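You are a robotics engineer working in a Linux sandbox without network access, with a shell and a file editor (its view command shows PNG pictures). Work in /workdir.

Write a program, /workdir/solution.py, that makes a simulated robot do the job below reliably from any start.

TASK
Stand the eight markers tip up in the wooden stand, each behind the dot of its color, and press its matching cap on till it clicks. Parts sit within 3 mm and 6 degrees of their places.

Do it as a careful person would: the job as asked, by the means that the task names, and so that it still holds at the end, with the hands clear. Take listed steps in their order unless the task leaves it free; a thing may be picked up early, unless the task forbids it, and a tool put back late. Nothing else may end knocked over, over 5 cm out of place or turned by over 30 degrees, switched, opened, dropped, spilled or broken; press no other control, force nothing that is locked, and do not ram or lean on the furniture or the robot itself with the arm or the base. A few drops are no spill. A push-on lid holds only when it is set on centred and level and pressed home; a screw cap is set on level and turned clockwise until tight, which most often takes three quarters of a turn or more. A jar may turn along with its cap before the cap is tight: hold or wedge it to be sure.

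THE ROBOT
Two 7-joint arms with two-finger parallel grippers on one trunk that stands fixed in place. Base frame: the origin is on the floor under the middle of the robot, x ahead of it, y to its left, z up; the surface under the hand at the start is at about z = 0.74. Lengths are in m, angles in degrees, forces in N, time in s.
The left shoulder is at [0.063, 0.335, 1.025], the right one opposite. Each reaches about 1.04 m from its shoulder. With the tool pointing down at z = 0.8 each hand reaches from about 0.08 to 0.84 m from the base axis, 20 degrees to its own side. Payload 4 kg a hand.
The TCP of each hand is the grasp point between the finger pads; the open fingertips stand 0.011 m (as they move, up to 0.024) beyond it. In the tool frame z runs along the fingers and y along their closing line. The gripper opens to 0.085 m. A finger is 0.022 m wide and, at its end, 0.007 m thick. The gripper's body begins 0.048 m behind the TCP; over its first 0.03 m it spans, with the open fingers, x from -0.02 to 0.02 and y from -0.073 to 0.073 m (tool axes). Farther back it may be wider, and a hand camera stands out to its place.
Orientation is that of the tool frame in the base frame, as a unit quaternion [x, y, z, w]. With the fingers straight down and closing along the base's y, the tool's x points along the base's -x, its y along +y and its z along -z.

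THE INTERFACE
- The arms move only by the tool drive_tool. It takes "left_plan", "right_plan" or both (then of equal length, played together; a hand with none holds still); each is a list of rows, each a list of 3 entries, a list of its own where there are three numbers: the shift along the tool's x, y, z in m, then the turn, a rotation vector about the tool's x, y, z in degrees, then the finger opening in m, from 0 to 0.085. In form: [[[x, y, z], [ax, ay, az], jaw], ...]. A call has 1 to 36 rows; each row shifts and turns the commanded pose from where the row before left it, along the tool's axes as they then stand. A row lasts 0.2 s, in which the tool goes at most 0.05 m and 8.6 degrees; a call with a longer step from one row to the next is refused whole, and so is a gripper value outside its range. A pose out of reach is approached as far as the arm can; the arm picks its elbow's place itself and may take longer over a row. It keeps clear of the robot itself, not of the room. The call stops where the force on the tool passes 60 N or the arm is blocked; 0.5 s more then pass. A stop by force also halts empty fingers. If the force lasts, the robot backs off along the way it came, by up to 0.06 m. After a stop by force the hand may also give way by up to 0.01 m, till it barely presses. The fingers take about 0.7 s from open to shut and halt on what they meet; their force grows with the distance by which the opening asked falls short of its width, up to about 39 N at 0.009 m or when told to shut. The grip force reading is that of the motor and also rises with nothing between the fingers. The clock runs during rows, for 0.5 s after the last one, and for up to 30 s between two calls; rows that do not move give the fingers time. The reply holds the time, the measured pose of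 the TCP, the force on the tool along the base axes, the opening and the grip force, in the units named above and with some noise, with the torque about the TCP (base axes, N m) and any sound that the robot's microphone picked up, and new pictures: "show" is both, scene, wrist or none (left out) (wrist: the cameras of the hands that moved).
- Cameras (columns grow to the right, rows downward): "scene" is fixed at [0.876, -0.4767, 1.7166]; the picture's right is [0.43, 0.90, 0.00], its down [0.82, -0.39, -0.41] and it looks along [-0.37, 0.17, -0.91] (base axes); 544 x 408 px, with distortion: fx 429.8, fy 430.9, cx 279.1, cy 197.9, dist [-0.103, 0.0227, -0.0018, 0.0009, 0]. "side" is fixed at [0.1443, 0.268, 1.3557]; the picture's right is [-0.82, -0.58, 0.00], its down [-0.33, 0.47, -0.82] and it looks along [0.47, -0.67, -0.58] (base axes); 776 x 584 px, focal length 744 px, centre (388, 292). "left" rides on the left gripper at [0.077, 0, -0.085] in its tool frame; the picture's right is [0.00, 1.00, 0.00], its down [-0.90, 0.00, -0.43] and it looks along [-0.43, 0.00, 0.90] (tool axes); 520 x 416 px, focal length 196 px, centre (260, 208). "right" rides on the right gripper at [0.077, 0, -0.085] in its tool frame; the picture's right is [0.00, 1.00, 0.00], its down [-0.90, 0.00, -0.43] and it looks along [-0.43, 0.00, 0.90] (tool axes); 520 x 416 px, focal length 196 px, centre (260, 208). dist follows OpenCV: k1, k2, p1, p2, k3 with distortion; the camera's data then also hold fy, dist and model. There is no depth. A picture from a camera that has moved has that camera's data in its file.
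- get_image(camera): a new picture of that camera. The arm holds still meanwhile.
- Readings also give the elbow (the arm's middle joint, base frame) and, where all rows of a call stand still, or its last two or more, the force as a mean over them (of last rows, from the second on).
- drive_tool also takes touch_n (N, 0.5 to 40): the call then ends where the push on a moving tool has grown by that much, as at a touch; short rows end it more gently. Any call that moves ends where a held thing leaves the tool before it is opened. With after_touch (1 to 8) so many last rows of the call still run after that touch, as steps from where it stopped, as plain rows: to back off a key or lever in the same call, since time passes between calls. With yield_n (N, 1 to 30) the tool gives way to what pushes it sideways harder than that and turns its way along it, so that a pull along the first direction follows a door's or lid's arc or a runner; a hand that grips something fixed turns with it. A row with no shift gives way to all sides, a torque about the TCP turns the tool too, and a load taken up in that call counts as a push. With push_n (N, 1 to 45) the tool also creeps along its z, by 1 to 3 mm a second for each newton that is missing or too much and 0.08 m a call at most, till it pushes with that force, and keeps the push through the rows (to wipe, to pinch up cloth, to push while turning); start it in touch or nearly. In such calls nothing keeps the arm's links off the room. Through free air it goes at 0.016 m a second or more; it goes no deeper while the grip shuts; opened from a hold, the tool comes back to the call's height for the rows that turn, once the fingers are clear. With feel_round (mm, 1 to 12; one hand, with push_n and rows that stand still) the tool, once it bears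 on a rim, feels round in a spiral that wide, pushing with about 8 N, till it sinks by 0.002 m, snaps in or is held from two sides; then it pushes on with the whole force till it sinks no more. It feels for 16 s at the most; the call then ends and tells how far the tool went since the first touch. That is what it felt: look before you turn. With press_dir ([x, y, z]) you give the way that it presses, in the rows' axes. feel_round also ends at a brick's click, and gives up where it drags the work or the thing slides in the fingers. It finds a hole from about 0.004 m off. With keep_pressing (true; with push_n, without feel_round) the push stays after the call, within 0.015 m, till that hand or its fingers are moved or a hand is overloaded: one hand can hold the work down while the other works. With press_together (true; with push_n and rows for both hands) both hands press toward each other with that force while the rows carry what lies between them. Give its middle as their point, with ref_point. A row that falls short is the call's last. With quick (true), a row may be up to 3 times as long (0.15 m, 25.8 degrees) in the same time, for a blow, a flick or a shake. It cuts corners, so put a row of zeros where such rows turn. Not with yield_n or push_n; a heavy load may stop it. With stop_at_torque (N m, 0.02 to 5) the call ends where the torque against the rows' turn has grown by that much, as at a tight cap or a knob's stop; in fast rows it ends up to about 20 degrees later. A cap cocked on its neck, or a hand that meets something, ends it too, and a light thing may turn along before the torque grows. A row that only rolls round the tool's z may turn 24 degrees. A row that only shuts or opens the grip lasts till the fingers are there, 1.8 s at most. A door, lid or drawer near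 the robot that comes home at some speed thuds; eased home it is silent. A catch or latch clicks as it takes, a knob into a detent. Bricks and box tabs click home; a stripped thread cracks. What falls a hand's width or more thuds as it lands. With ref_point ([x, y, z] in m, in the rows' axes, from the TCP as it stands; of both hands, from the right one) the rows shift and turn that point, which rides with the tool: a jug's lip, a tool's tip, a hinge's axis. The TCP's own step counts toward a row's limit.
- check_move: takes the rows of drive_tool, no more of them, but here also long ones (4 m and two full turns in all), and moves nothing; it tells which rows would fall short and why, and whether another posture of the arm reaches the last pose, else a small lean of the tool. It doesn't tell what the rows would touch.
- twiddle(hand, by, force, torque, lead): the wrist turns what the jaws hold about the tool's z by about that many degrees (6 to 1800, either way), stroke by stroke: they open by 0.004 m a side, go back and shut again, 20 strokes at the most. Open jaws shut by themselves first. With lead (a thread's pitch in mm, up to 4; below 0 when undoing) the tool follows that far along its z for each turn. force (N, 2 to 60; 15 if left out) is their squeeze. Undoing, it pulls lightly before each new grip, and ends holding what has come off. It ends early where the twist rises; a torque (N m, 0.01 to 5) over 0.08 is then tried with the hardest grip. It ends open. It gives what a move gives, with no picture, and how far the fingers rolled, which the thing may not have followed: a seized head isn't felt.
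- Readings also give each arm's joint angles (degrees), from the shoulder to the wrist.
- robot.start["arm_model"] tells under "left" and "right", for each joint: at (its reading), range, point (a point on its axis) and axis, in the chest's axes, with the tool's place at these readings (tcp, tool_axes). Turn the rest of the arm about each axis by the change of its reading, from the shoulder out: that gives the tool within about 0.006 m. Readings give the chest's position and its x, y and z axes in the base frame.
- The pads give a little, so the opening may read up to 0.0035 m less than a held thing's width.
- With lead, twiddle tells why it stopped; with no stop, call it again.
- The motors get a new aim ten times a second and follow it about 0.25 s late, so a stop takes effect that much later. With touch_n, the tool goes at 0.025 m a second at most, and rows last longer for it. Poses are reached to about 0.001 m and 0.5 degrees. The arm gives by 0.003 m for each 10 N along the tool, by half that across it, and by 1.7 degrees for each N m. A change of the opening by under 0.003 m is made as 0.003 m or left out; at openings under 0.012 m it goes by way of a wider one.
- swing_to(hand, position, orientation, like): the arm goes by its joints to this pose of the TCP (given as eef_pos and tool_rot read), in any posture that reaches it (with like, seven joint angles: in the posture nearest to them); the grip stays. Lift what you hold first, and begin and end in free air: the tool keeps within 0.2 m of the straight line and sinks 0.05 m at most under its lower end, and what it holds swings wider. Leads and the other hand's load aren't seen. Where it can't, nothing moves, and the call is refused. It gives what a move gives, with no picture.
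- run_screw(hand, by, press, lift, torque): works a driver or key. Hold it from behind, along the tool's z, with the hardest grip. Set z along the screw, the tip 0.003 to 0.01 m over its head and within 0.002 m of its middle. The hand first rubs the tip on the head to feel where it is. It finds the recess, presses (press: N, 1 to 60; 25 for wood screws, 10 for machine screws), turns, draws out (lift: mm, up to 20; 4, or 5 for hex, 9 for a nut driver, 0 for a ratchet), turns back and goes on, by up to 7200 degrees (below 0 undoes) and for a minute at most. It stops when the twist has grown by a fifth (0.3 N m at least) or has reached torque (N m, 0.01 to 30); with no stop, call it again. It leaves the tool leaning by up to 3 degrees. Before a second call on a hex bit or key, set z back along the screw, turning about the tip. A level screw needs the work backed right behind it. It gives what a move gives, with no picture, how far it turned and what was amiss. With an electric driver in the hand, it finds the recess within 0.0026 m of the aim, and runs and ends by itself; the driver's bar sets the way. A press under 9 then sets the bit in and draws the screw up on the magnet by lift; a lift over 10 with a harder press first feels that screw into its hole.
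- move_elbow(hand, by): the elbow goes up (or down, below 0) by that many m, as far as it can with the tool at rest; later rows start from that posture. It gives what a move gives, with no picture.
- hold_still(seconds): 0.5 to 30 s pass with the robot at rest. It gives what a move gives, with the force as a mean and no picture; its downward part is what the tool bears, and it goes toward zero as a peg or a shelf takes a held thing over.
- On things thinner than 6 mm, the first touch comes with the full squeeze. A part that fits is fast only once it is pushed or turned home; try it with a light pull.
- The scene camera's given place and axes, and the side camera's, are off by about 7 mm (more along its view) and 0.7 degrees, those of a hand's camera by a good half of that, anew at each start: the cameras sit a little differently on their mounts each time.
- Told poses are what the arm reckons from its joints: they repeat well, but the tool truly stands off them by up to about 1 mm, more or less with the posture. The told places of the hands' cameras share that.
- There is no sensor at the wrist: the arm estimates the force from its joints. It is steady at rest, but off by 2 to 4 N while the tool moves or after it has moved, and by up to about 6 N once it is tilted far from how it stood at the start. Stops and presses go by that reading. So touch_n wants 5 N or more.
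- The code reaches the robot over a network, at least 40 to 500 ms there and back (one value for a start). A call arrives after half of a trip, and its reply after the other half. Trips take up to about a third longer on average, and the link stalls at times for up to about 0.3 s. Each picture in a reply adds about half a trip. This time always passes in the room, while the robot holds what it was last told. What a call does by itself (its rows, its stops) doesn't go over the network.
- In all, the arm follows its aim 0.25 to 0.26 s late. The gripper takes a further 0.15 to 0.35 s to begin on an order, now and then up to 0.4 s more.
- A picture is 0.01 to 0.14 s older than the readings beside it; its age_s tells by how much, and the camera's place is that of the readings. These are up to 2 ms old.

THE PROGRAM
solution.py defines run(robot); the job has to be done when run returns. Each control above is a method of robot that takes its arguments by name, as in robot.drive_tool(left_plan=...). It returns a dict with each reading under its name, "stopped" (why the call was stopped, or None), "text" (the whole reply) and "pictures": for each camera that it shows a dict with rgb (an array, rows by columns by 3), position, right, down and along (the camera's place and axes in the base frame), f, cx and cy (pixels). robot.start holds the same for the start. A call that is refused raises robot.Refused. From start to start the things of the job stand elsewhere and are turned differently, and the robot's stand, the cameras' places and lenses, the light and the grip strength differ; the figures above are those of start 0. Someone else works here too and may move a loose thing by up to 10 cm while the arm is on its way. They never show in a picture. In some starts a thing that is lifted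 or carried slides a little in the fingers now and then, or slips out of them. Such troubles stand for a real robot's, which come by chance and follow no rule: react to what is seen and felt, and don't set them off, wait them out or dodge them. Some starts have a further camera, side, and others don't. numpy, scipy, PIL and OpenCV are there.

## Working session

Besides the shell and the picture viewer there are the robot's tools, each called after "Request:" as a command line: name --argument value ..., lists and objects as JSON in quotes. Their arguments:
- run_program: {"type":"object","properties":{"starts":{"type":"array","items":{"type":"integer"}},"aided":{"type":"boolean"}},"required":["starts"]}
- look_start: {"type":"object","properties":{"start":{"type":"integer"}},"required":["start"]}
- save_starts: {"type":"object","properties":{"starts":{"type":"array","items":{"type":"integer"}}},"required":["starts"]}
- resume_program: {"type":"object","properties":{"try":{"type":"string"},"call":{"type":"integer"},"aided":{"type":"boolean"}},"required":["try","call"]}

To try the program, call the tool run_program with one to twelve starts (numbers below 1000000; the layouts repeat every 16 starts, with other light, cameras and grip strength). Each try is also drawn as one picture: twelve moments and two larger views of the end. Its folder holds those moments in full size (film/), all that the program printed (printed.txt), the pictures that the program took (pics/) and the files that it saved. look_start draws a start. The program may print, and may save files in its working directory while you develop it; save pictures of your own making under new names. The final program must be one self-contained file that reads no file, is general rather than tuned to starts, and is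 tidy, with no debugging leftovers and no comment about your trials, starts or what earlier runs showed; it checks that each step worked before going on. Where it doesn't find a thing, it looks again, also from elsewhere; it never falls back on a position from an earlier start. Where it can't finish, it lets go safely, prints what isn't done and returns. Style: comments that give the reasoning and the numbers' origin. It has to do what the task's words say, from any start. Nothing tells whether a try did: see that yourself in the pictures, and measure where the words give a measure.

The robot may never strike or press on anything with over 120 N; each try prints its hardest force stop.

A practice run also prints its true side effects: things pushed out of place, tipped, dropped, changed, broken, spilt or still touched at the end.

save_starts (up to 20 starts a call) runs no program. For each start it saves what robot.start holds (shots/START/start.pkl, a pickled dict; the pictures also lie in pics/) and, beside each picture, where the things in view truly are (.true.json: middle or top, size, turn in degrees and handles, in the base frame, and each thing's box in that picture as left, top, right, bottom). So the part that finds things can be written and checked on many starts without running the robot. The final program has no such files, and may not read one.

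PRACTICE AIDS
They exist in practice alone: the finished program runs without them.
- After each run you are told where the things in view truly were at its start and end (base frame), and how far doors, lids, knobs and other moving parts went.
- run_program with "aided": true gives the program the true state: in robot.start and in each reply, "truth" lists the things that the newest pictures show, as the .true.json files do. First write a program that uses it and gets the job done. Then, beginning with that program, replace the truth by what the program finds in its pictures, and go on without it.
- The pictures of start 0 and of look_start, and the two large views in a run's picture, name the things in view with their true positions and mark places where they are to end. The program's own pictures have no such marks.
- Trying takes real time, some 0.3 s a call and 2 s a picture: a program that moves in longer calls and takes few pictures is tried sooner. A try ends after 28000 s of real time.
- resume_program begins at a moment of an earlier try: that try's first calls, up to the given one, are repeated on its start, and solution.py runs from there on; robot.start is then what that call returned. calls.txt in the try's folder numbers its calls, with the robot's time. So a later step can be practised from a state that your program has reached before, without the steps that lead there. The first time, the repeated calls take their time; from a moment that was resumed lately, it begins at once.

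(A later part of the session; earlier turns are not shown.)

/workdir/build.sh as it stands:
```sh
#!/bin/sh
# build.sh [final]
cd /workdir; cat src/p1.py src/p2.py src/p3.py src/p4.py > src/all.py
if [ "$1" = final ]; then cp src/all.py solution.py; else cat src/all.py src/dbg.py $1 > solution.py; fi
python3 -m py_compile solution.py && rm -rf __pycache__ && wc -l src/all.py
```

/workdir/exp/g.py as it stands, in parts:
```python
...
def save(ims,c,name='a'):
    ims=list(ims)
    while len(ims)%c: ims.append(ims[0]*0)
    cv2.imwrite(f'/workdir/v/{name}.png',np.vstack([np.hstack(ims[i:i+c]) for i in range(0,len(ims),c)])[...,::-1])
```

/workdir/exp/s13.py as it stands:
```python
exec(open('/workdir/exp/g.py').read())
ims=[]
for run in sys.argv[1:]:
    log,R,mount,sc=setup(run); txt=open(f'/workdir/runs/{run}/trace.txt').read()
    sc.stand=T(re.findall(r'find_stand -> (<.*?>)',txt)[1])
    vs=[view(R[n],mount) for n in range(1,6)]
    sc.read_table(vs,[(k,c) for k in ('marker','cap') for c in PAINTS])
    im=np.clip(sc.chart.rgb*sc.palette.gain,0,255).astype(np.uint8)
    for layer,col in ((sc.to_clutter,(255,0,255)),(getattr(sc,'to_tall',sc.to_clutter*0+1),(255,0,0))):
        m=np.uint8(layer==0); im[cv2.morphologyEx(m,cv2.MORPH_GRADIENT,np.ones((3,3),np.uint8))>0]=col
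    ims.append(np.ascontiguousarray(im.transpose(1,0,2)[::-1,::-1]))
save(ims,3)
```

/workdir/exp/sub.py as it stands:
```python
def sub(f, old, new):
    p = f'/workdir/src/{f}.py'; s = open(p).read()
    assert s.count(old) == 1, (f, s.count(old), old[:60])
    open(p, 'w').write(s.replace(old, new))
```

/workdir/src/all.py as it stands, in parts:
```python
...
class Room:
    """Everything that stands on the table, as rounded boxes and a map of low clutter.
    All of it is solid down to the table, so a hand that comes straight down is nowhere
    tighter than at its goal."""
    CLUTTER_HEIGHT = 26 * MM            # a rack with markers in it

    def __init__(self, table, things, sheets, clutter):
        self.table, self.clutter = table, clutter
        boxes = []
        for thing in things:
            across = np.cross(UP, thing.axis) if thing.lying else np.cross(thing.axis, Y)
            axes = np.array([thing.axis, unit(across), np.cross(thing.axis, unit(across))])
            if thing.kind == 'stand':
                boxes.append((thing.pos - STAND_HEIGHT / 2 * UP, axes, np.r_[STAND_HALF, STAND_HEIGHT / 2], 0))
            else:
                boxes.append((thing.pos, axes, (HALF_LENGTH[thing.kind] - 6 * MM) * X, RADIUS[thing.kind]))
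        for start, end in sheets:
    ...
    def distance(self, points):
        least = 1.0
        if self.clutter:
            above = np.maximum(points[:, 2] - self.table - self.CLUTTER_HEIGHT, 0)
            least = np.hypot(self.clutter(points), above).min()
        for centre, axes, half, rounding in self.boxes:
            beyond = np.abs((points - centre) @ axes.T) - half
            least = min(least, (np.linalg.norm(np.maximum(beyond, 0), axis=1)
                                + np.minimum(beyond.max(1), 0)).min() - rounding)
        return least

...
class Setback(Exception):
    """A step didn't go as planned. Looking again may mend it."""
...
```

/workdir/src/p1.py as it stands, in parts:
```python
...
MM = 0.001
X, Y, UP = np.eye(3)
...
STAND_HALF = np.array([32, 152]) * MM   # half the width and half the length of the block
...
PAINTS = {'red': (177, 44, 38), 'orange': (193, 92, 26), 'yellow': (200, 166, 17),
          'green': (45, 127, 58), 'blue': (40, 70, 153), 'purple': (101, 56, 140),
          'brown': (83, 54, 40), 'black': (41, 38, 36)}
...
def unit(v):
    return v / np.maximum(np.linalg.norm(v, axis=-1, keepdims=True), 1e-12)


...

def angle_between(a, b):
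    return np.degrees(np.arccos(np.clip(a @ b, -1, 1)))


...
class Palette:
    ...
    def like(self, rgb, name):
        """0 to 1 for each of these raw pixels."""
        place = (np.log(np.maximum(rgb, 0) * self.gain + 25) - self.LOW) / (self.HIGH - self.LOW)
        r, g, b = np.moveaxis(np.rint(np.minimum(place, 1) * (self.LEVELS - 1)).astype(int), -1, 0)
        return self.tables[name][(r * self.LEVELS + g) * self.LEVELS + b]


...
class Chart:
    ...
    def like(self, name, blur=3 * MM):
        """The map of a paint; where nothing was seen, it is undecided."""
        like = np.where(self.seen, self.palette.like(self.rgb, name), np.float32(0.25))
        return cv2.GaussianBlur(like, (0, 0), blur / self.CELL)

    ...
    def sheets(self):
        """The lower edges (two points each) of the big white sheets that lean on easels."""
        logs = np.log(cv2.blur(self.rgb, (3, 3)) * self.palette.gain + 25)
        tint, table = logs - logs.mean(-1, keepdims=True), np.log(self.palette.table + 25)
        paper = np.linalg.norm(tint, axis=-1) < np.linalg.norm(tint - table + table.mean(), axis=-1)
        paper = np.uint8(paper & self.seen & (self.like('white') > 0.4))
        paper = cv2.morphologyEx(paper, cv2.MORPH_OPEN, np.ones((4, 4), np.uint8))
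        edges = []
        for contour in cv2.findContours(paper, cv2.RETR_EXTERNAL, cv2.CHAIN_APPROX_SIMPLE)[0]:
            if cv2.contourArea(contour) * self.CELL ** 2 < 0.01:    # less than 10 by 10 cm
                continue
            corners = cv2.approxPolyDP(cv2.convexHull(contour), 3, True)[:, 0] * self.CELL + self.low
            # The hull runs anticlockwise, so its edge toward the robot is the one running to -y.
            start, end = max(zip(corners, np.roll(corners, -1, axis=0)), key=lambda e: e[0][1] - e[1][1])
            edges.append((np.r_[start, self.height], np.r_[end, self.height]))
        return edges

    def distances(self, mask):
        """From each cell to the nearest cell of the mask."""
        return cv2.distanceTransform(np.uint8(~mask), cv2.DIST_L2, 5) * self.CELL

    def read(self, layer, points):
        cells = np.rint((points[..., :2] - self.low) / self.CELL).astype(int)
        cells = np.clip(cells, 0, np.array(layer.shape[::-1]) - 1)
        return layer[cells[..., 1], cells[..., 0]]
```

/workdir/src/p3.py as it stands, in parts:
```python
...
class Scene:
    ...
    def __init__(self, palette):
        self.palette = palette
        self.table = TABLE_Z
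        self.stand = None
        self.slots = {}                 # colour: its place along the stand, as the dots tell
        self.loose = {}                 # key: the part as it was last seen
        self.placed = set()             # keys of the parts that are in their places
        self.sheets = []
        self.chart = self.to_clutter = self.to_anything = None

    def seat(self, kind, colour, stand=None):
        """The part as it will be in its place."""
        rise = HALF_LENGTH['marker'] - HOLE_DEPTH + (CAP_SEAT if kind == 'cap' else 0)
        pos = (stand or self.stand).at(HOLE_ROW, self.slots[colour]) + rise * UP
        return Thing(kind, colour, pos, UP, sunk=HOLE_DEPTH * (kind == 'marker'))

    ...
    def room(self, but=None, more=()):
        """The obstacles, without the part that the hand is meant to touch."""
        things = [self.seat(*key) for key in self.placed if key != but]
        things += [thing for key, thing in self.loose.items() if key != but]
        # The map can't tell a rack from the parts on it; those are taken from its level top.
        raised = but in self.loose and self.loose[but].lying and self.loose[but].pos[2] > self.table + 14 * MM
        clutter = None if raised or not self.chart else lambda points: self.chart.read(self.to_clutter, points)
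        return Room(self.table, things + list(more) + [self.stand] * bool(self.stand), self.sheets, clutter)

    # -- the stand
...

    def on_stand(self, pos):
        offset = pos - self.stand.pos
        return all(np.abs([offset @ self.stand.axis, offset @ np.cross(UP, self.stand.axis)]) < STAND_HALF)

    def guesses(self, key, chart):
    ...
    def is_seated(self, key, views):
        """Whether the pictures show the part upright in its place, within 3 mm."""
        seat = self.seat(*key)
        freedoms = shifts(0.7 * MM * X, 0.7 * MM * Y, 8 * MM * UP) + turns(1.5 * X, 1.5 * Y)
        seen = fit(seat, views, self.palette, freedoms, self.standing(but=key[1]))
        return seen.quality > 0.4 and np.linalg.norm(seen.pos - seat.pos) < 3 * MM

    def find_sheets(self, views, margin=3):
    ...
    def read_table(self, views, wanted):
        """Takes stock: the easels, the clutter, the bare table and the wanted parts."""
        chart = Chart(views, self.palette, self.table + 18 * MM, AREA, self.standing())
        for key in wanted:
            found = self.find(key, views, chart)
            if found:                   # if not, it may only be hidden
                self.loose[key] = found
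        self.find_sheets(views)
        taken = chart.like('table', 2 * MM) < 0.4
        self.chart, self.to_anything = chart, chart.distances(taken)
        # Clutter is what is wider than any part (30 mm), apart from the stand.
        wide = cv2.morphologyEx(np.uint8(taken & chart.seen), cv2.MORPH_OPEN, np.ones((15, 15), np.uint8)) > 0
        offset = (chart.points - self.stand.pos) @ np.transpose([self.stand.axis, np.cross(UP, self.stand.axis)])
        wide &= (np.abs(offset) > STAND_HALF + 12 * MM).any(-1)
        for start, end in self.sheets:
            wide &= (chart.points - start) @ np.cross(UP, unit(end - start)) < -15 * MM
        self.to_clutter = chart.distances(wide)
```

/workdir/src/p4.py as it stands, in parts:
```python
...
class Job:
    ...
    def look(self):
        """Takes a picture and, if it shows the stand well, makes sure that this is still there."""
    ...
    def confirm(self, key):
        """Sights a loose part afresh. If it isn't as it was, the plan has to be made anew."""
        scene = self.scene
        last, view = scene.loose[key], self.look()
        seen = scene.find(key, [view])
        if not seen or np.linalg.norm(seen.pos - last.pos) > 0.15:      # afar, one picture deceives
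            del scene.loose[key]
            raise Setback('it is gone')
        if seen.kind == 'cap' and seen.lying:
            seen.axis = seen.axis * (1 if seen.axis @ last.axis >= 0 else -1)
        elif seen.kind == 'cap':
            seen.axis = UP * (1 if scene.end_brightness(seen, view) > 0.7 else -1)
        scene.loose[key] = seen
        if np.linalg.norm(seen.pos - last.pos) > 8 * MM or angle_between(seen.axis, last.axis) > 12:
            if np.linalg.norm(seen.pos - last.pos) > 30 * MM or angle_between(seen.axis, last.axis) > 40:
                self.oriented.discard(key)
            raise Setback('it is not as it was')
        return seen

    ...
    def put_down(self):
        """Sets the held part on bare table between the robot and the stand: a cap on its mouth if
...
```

View /workdir/v/a.png

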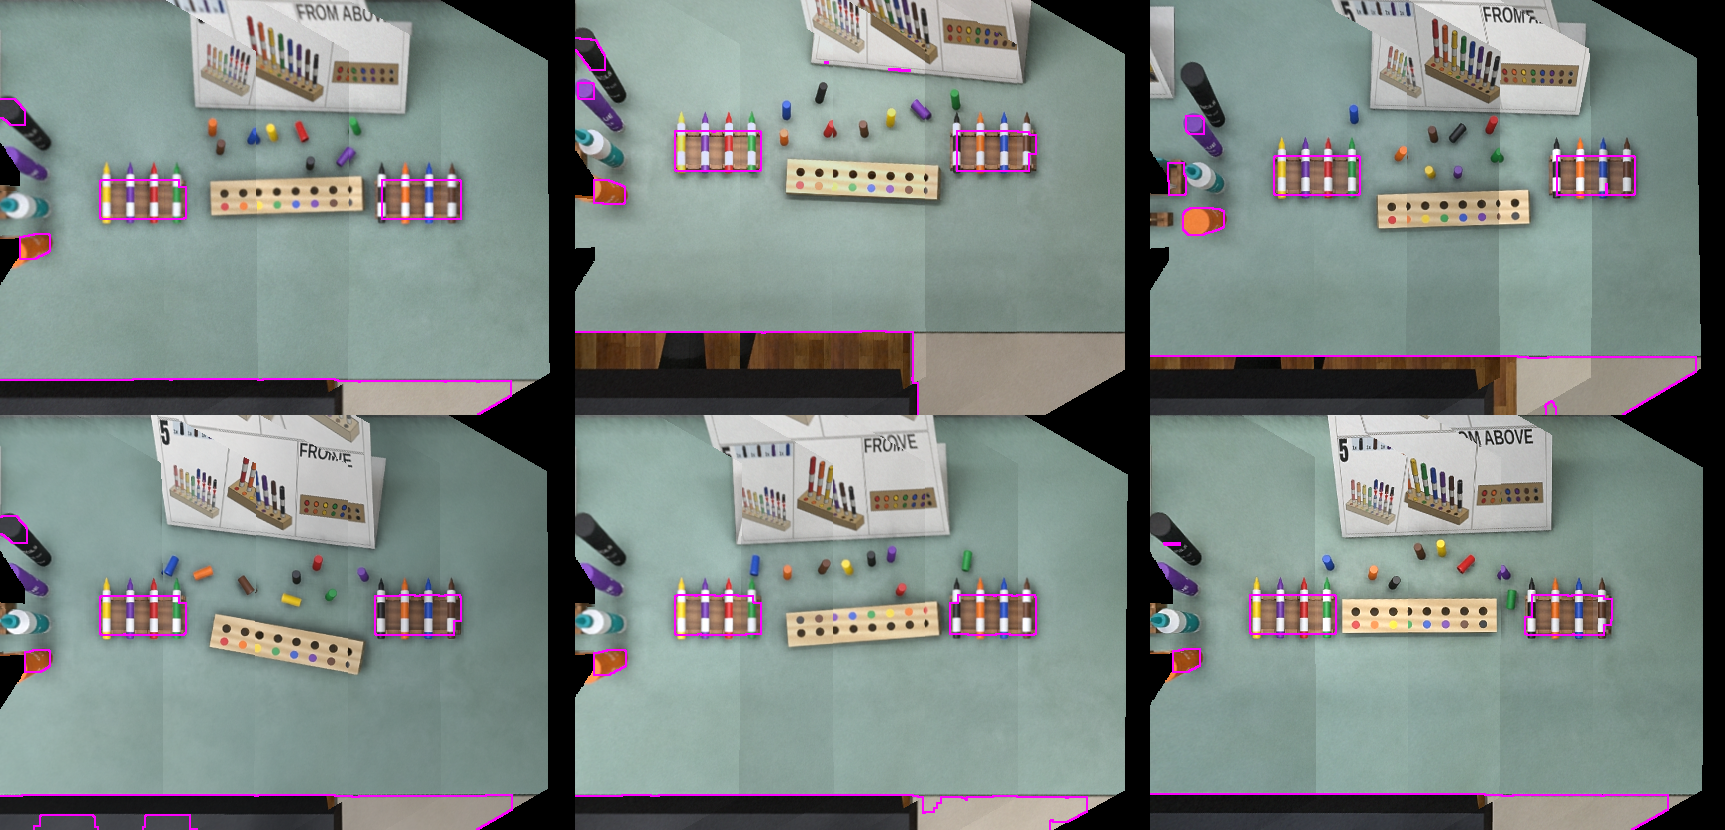

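```bash
cd /workdir && python3 - <<'E'
exec(open('/workdir/exp/sub.py').read())
sub('p2', '''    """Everything that stands on the table, as rounded boxes and a map of low clutter.
    All of it is solid down to the table, so a hand that comes straight down is nowhere
    tighter than at its goal."""
    CLUTTER_HEIGHT = 26 * MM            # a rack with markers in it

    def __init__(self, table, things, sheets, clutter):
        self.table, self.clutter = table, clutter
''', '''    """Everything that stands on the table, as rounded boxes and as patches (chart, distances to
    the patch, its height). All of it is solid down to the table, so a hand that comes straight
    down is nowhere tighter than at its goal."""

    def __init__(self, table, things, sheets, patches):
        self.table, self.patches = table, patches
''')
sub('p2', '''        if self.clutter:
            above = np.maximum(points[:, 2] - self.table - self.CLUTTER_HEIGHT, 0)
            least = np.hypot(self.clutter(points), above).min()
''', '''        for chart, distances, height in self.patches:
            above = np.maximum(points[:, 2] - self.table - height, 0)
            least = min(least, np.hypot(chart.read(distances, points), above).min())
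''')
sub('p3', '''        self.chart = self.to_clutter = self.to_anything = None
''', '''        self.chart = self.to_anything = None
        self.racks, self.strangers = [], []     # as patches for the room
''')
sub('p3', '''        clutter = None if raised or not self.chart else lambda points: self.chart.read(self.to_clutter, points)
        return Room(self.table, things + list(more) + [self.stand] * bool(self.stand), self.sheets, clutter)
''', '''        things += list(more) + [self.stand] * bool(self.stand)
        return Room(self.table, things, self.sheets, self.strangers + ([] if raised else self.racks))
''')
sub('p3', '''        # Clutter is what is wider than any part (30 mm), apart from the stand.
        wide = cv2.morphologyEx(np.uint8(taken & chart.seen), cv2.MORPH_OPEN, np.ones((15, 15), np.uint8)) > 0
        offset = (chart.points - self.stand.pos) @ np.transpose([self.stand.axis, np.cross(UP, self.stand.axis)])
        wide &= (np.abs(offset) > STAND_HALF + 12 * MM).any(-1)
        for start, end in self.sheets:
            wide &= (chart.points - start) @ np.cross(UP, unit(end - start)) < -15 * MM
        self.to_clutter = chart.distances(wide)
''', '''        unknown = taken & chart.seen & ~self.on_stand(chart.points, 12 * MM)
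        for start, end in self.sheets:
            along, back = np.moveaxis((chart.points - start) @ plan_axes(unit(end - start)), -1, 0)
            unknown &= (back < -15 * MM) | (along < -0.08) | (along > np.linalg.norm(end - start) + 0.08)
        # What is wider than any part is taken for a rack with markers in it, 26 mm high.
        self.racks = [(chart, chart.distances(chart.wider(unknown, 30 * MM)), 26 * MM)]
        if not self.strangers and len(self.loose) == 2 * len(PAINTS):
            # What stands apart from all the parts isn't ours, and may be as tall as a bottle.
            # The patch that reaches the chart's near border is the floor.
            labels = cv2.connectedComponents(np.uint8(chart.wider(unknown, 12 * MM)))[1]
            apart = ~np.isin(labels, np.r_[0, labels[:, 0]])
            for thing in self.loose.values():
                apart &= np.linalg.norm(chart.points - thing.pos, axis=-1) > 0.085
            self.strangers = [(chart, chart.distances(apart), 0.15)]
''')
sub('p3', '''    def on_stand(self, pos):
        offset = pos - self.stand.pos
        return all(np.abs([offset @ self.stand.axis, offset @ np.cross(UP, self.stand.axis)]) < STAND_HALF)
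''', '''    def on_stand(self, points, margin=0.0):
        return (np.abs((points - self.stand.pos) @ plan_axes(self.stand.axis)) < STAND_HALF + margin).all(-1)
''')
sub('p1', '''def angle_between(a, b):''', '''def plan_axes(direction):
    """As columns: a level direction, and the one to its left."""
    return np.transpose([direction, np.cross(UP, direction)])


def angle_between(a, b):''')
sub('p1', '''    def distances(self, mask):''', '''    def wider(self, mask, width):
        """The mask without what is narrower than this."""
        return cv2.morphologyEx(np.uint8(mask), cv2.MORPH_OPEN, np.ones((round(width / self.CELL),) * 2, np.uint8)) > 0

    def distances(self, mask):''')
sub('p1', '''        paper = np.uint8(paper & self.seen & (self.like('white') > 0.4))
        paper = cv2.morphologyEx(paper, cv2.MORPH_OPEN, np.ones((4, 4), np.uint8))
''', '''        paper = np.uint8(self.wider(paper & self.seen & (self.like('white') > 0.4), 8 * MM))
''')
sub('p3', '''        """Whether the pictures show the part upright in its place, within 3 mm."""''', '''        """Whether the pictures show the part upright in its place, within 3 mm. A cap may sit
        higher: whether it is home is told by its click."""''')
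sub('p3', '''        return seen.quality > 0.4 and np.linalg.norm(seen.pos - seat.pos) < 3 * MM
''', '''        slack = [3 * MM, 3 * MM, 10 * MM if seat.kind == 'cap' else 3 * MM]
        return seen.quality > 0.42 and np.linalg.norm((seen.pos - seat.pos) / slack) < 1
''')
sub('p4', '''            self.look()
        raise Setback('it does not go in')
''', '''            self.look()
        self.put_down()                 # it may sit otherwise in the fingers than it seems to
        raise Setback('it does not go in')
''')
s=open('exp/s13.py').read().replace("((sc.to_clutter,(255,0,255)),(getattr(sc,'to_tall',sc.to_clutter*0+1),(255,0,0)))","((sc.racks[0][1],(255,0,255)),(sc.strangers[0][1],(255,0,0)))").replace("save(ims,3)","save([cv2.resize(i,None,fx=.7,fy=.7,interpolation=cv2.INTER_AREA) for i in ims],4)"); open('exp/s13.py','w').write(s)
E
./build.sh; python3 exp/s13.py 012_start{16,20,21,25,26,27,28,29,30,31} 011_start{1,2,3,6,7,8}
```

```text
1488 src/all.pyTraceback (most recent call last):
  File "/workdir/exp/s13.py", line 9, in <module>
    for layer,col in ((sc.racks[0][1],(255,0,255)),(sc.strangers[0][1],(255,0,0))):
                                                    ~~~~~~~~~~~~^^^
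IndexError: list index out of range
```

View /workdir/v/a.png

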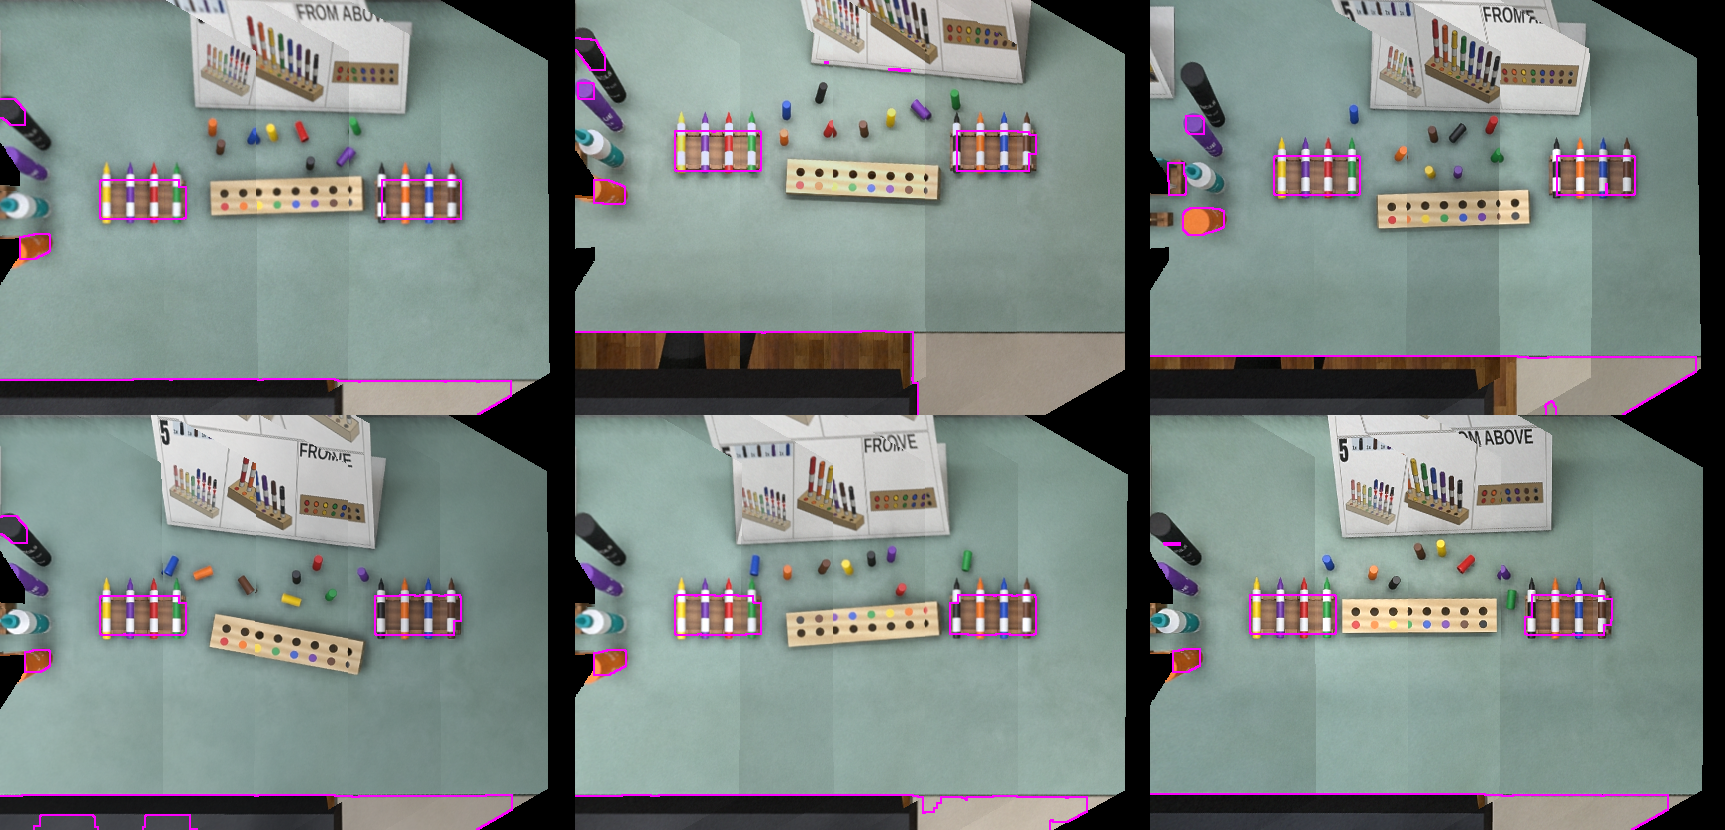

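```bash
cd /workdir && ls && cat build.sh && wc -l src/*.py && cat exp/s13.py && cat exp/g.py
```

```text
build.sh
exp
mont.py
pics
runs
shots
solution.py
src
start0
tools_truth.py
v
#!/bin/sh
# build.sh [final]
cd /workdir; cat src/p1.py src/p2.py src/p3.py src/p4.py > src/all.py
if [ "$1" = final ]; then cp src/all.py solution.py; else cat src/all.py src/dbg.py $1 > solution.py; fi
python3 -m py_compile solution.py && rm -rf __pycache__ && wc -l src/all.py
  1488 src/all.py
    78 src/dbg.py
   447 src/p1.py
   328 src/p2.py
   184 src/p3.py
   529 src/p4.py
  3054 total
exec(open('/workdir/exp/g.py').read())
ims=[]
for run in sys.argv[1:]:
    log,R,mount,sc=setup(run); txt=open(f'/workdir/runs/{run}/trace.txt').read()
    sc.stand=T(re.findall(r'find_stand -> (<.*?>)',txt)[1])
    vs=[view(R[n],mount) for n in range(1,6)]
    sc.read_table(vs,[(k,c) for k in ('marker','cap') for c in PAINTS])
    im=np.clip(sc.chart.rgb*sc.palette.gain,0,255).astype(np.uint8)
    for layer,col in ((sc.racks[0][1],(255,0,255)),(sc.strangers[0][1],(255,0,0))):
        m=np.uint8(layer==0); im[cv2.morphologyEx(m,cv2.MORPH_GRADIENT,np.ones((3,3),np.uint8))>0]=col
    ims.append(np.ascontiguousarray(im.transpose(1,0,2)[::-1,::-1]))
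save([cv2.resize(i,None,fx=.7,fy=.7,interpolation=cv2.INTER_AREA) for i in ims],4)
# harness for logs of the debug build: views numbered as in trace.txt
import pickle,sys,time,cv2,numpy as np,re
np.set_printoptions(linewidth=200,suppress=True,precision=3)
exec(open('/workdir/src/all.py').read())
def load(run):
    log=pickle.load(open(f'/workdir/runs/{run}/log.pkl','rb'))
    return log
def replies(log):
    out=[None]
    for name,kw,e in log:
        if kw.get('show')=='wrist' and 'right' in e['pictures']: out.append(e)
    return out
def view(e,mount):
    p=dict(e['pictures']['right']); p['rgb']=cv2.imdecode(p['rgb'],cv2.IMREAD_COLOR)
    return View({**e,'pictures':{'right':p}},mount)
def setup(run):
    log=load(run); R=replies(log); txt=open(f'/workdir/runs/{run}/trace.txt').read()
    m=re.search(r"table (0\.\d+) mount \[([^\]]*)\] (\[.*\])",txt)
    mount=np.array(m.group(2).split(),float)
    sc=Scene(Palette([view(e,mount).rgb for e in R[1:6]])); sc.table=float(m.group(1))
    sc.slots=dict(zip(eval(m.group(3)),SLOTS))
    return log,R,mount,sc
def T(s):
    m=re.match(r'<(\w+) (\w+) \[([^\]]*)\] \[([^\]]*)\]',s)
    return Thing(m.group(2),m.group(1),np.array(m.group(3).split(),float)/1e3,unit(np.array(m.group(4).split(),float)))
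def draw(view,things,pal,scale=1,covers=()):
    im=np.clip(view.rgb*pal.gain,0,255); mask=view.clear(covers)
    im=im*(0.6+0.4*mask[...,None])
    im=cv2.resize(im.astype(np.uint8),None,fx=scale,fy=scale,interpolation=cv2.INTER_CUBIC)
    for t in things:
        P,n,off,su=find_edges(t,view,mask,pal,2)
        for p,o,s in zip(view.project(P),off,su):
            cv2.circle(im,np.rint((p+.5)*scale-.5).astype(int).tolist(),1 if scale>1 else 0,(0,255,255) if abs(o)<1 and s>.5 else (255,0,255),-1)
    return im
def save(ims,c,name='a'):
    ims=list(ims)
    while len(ims)%c: ims.append(ims[0]*0)
    cv2.imwrite(f'/workdir/v/{name}.png',np.vstack([np.hstack(ims[i:i+c]) for i in range(0,len(ims),c)])[...,::-1])
```

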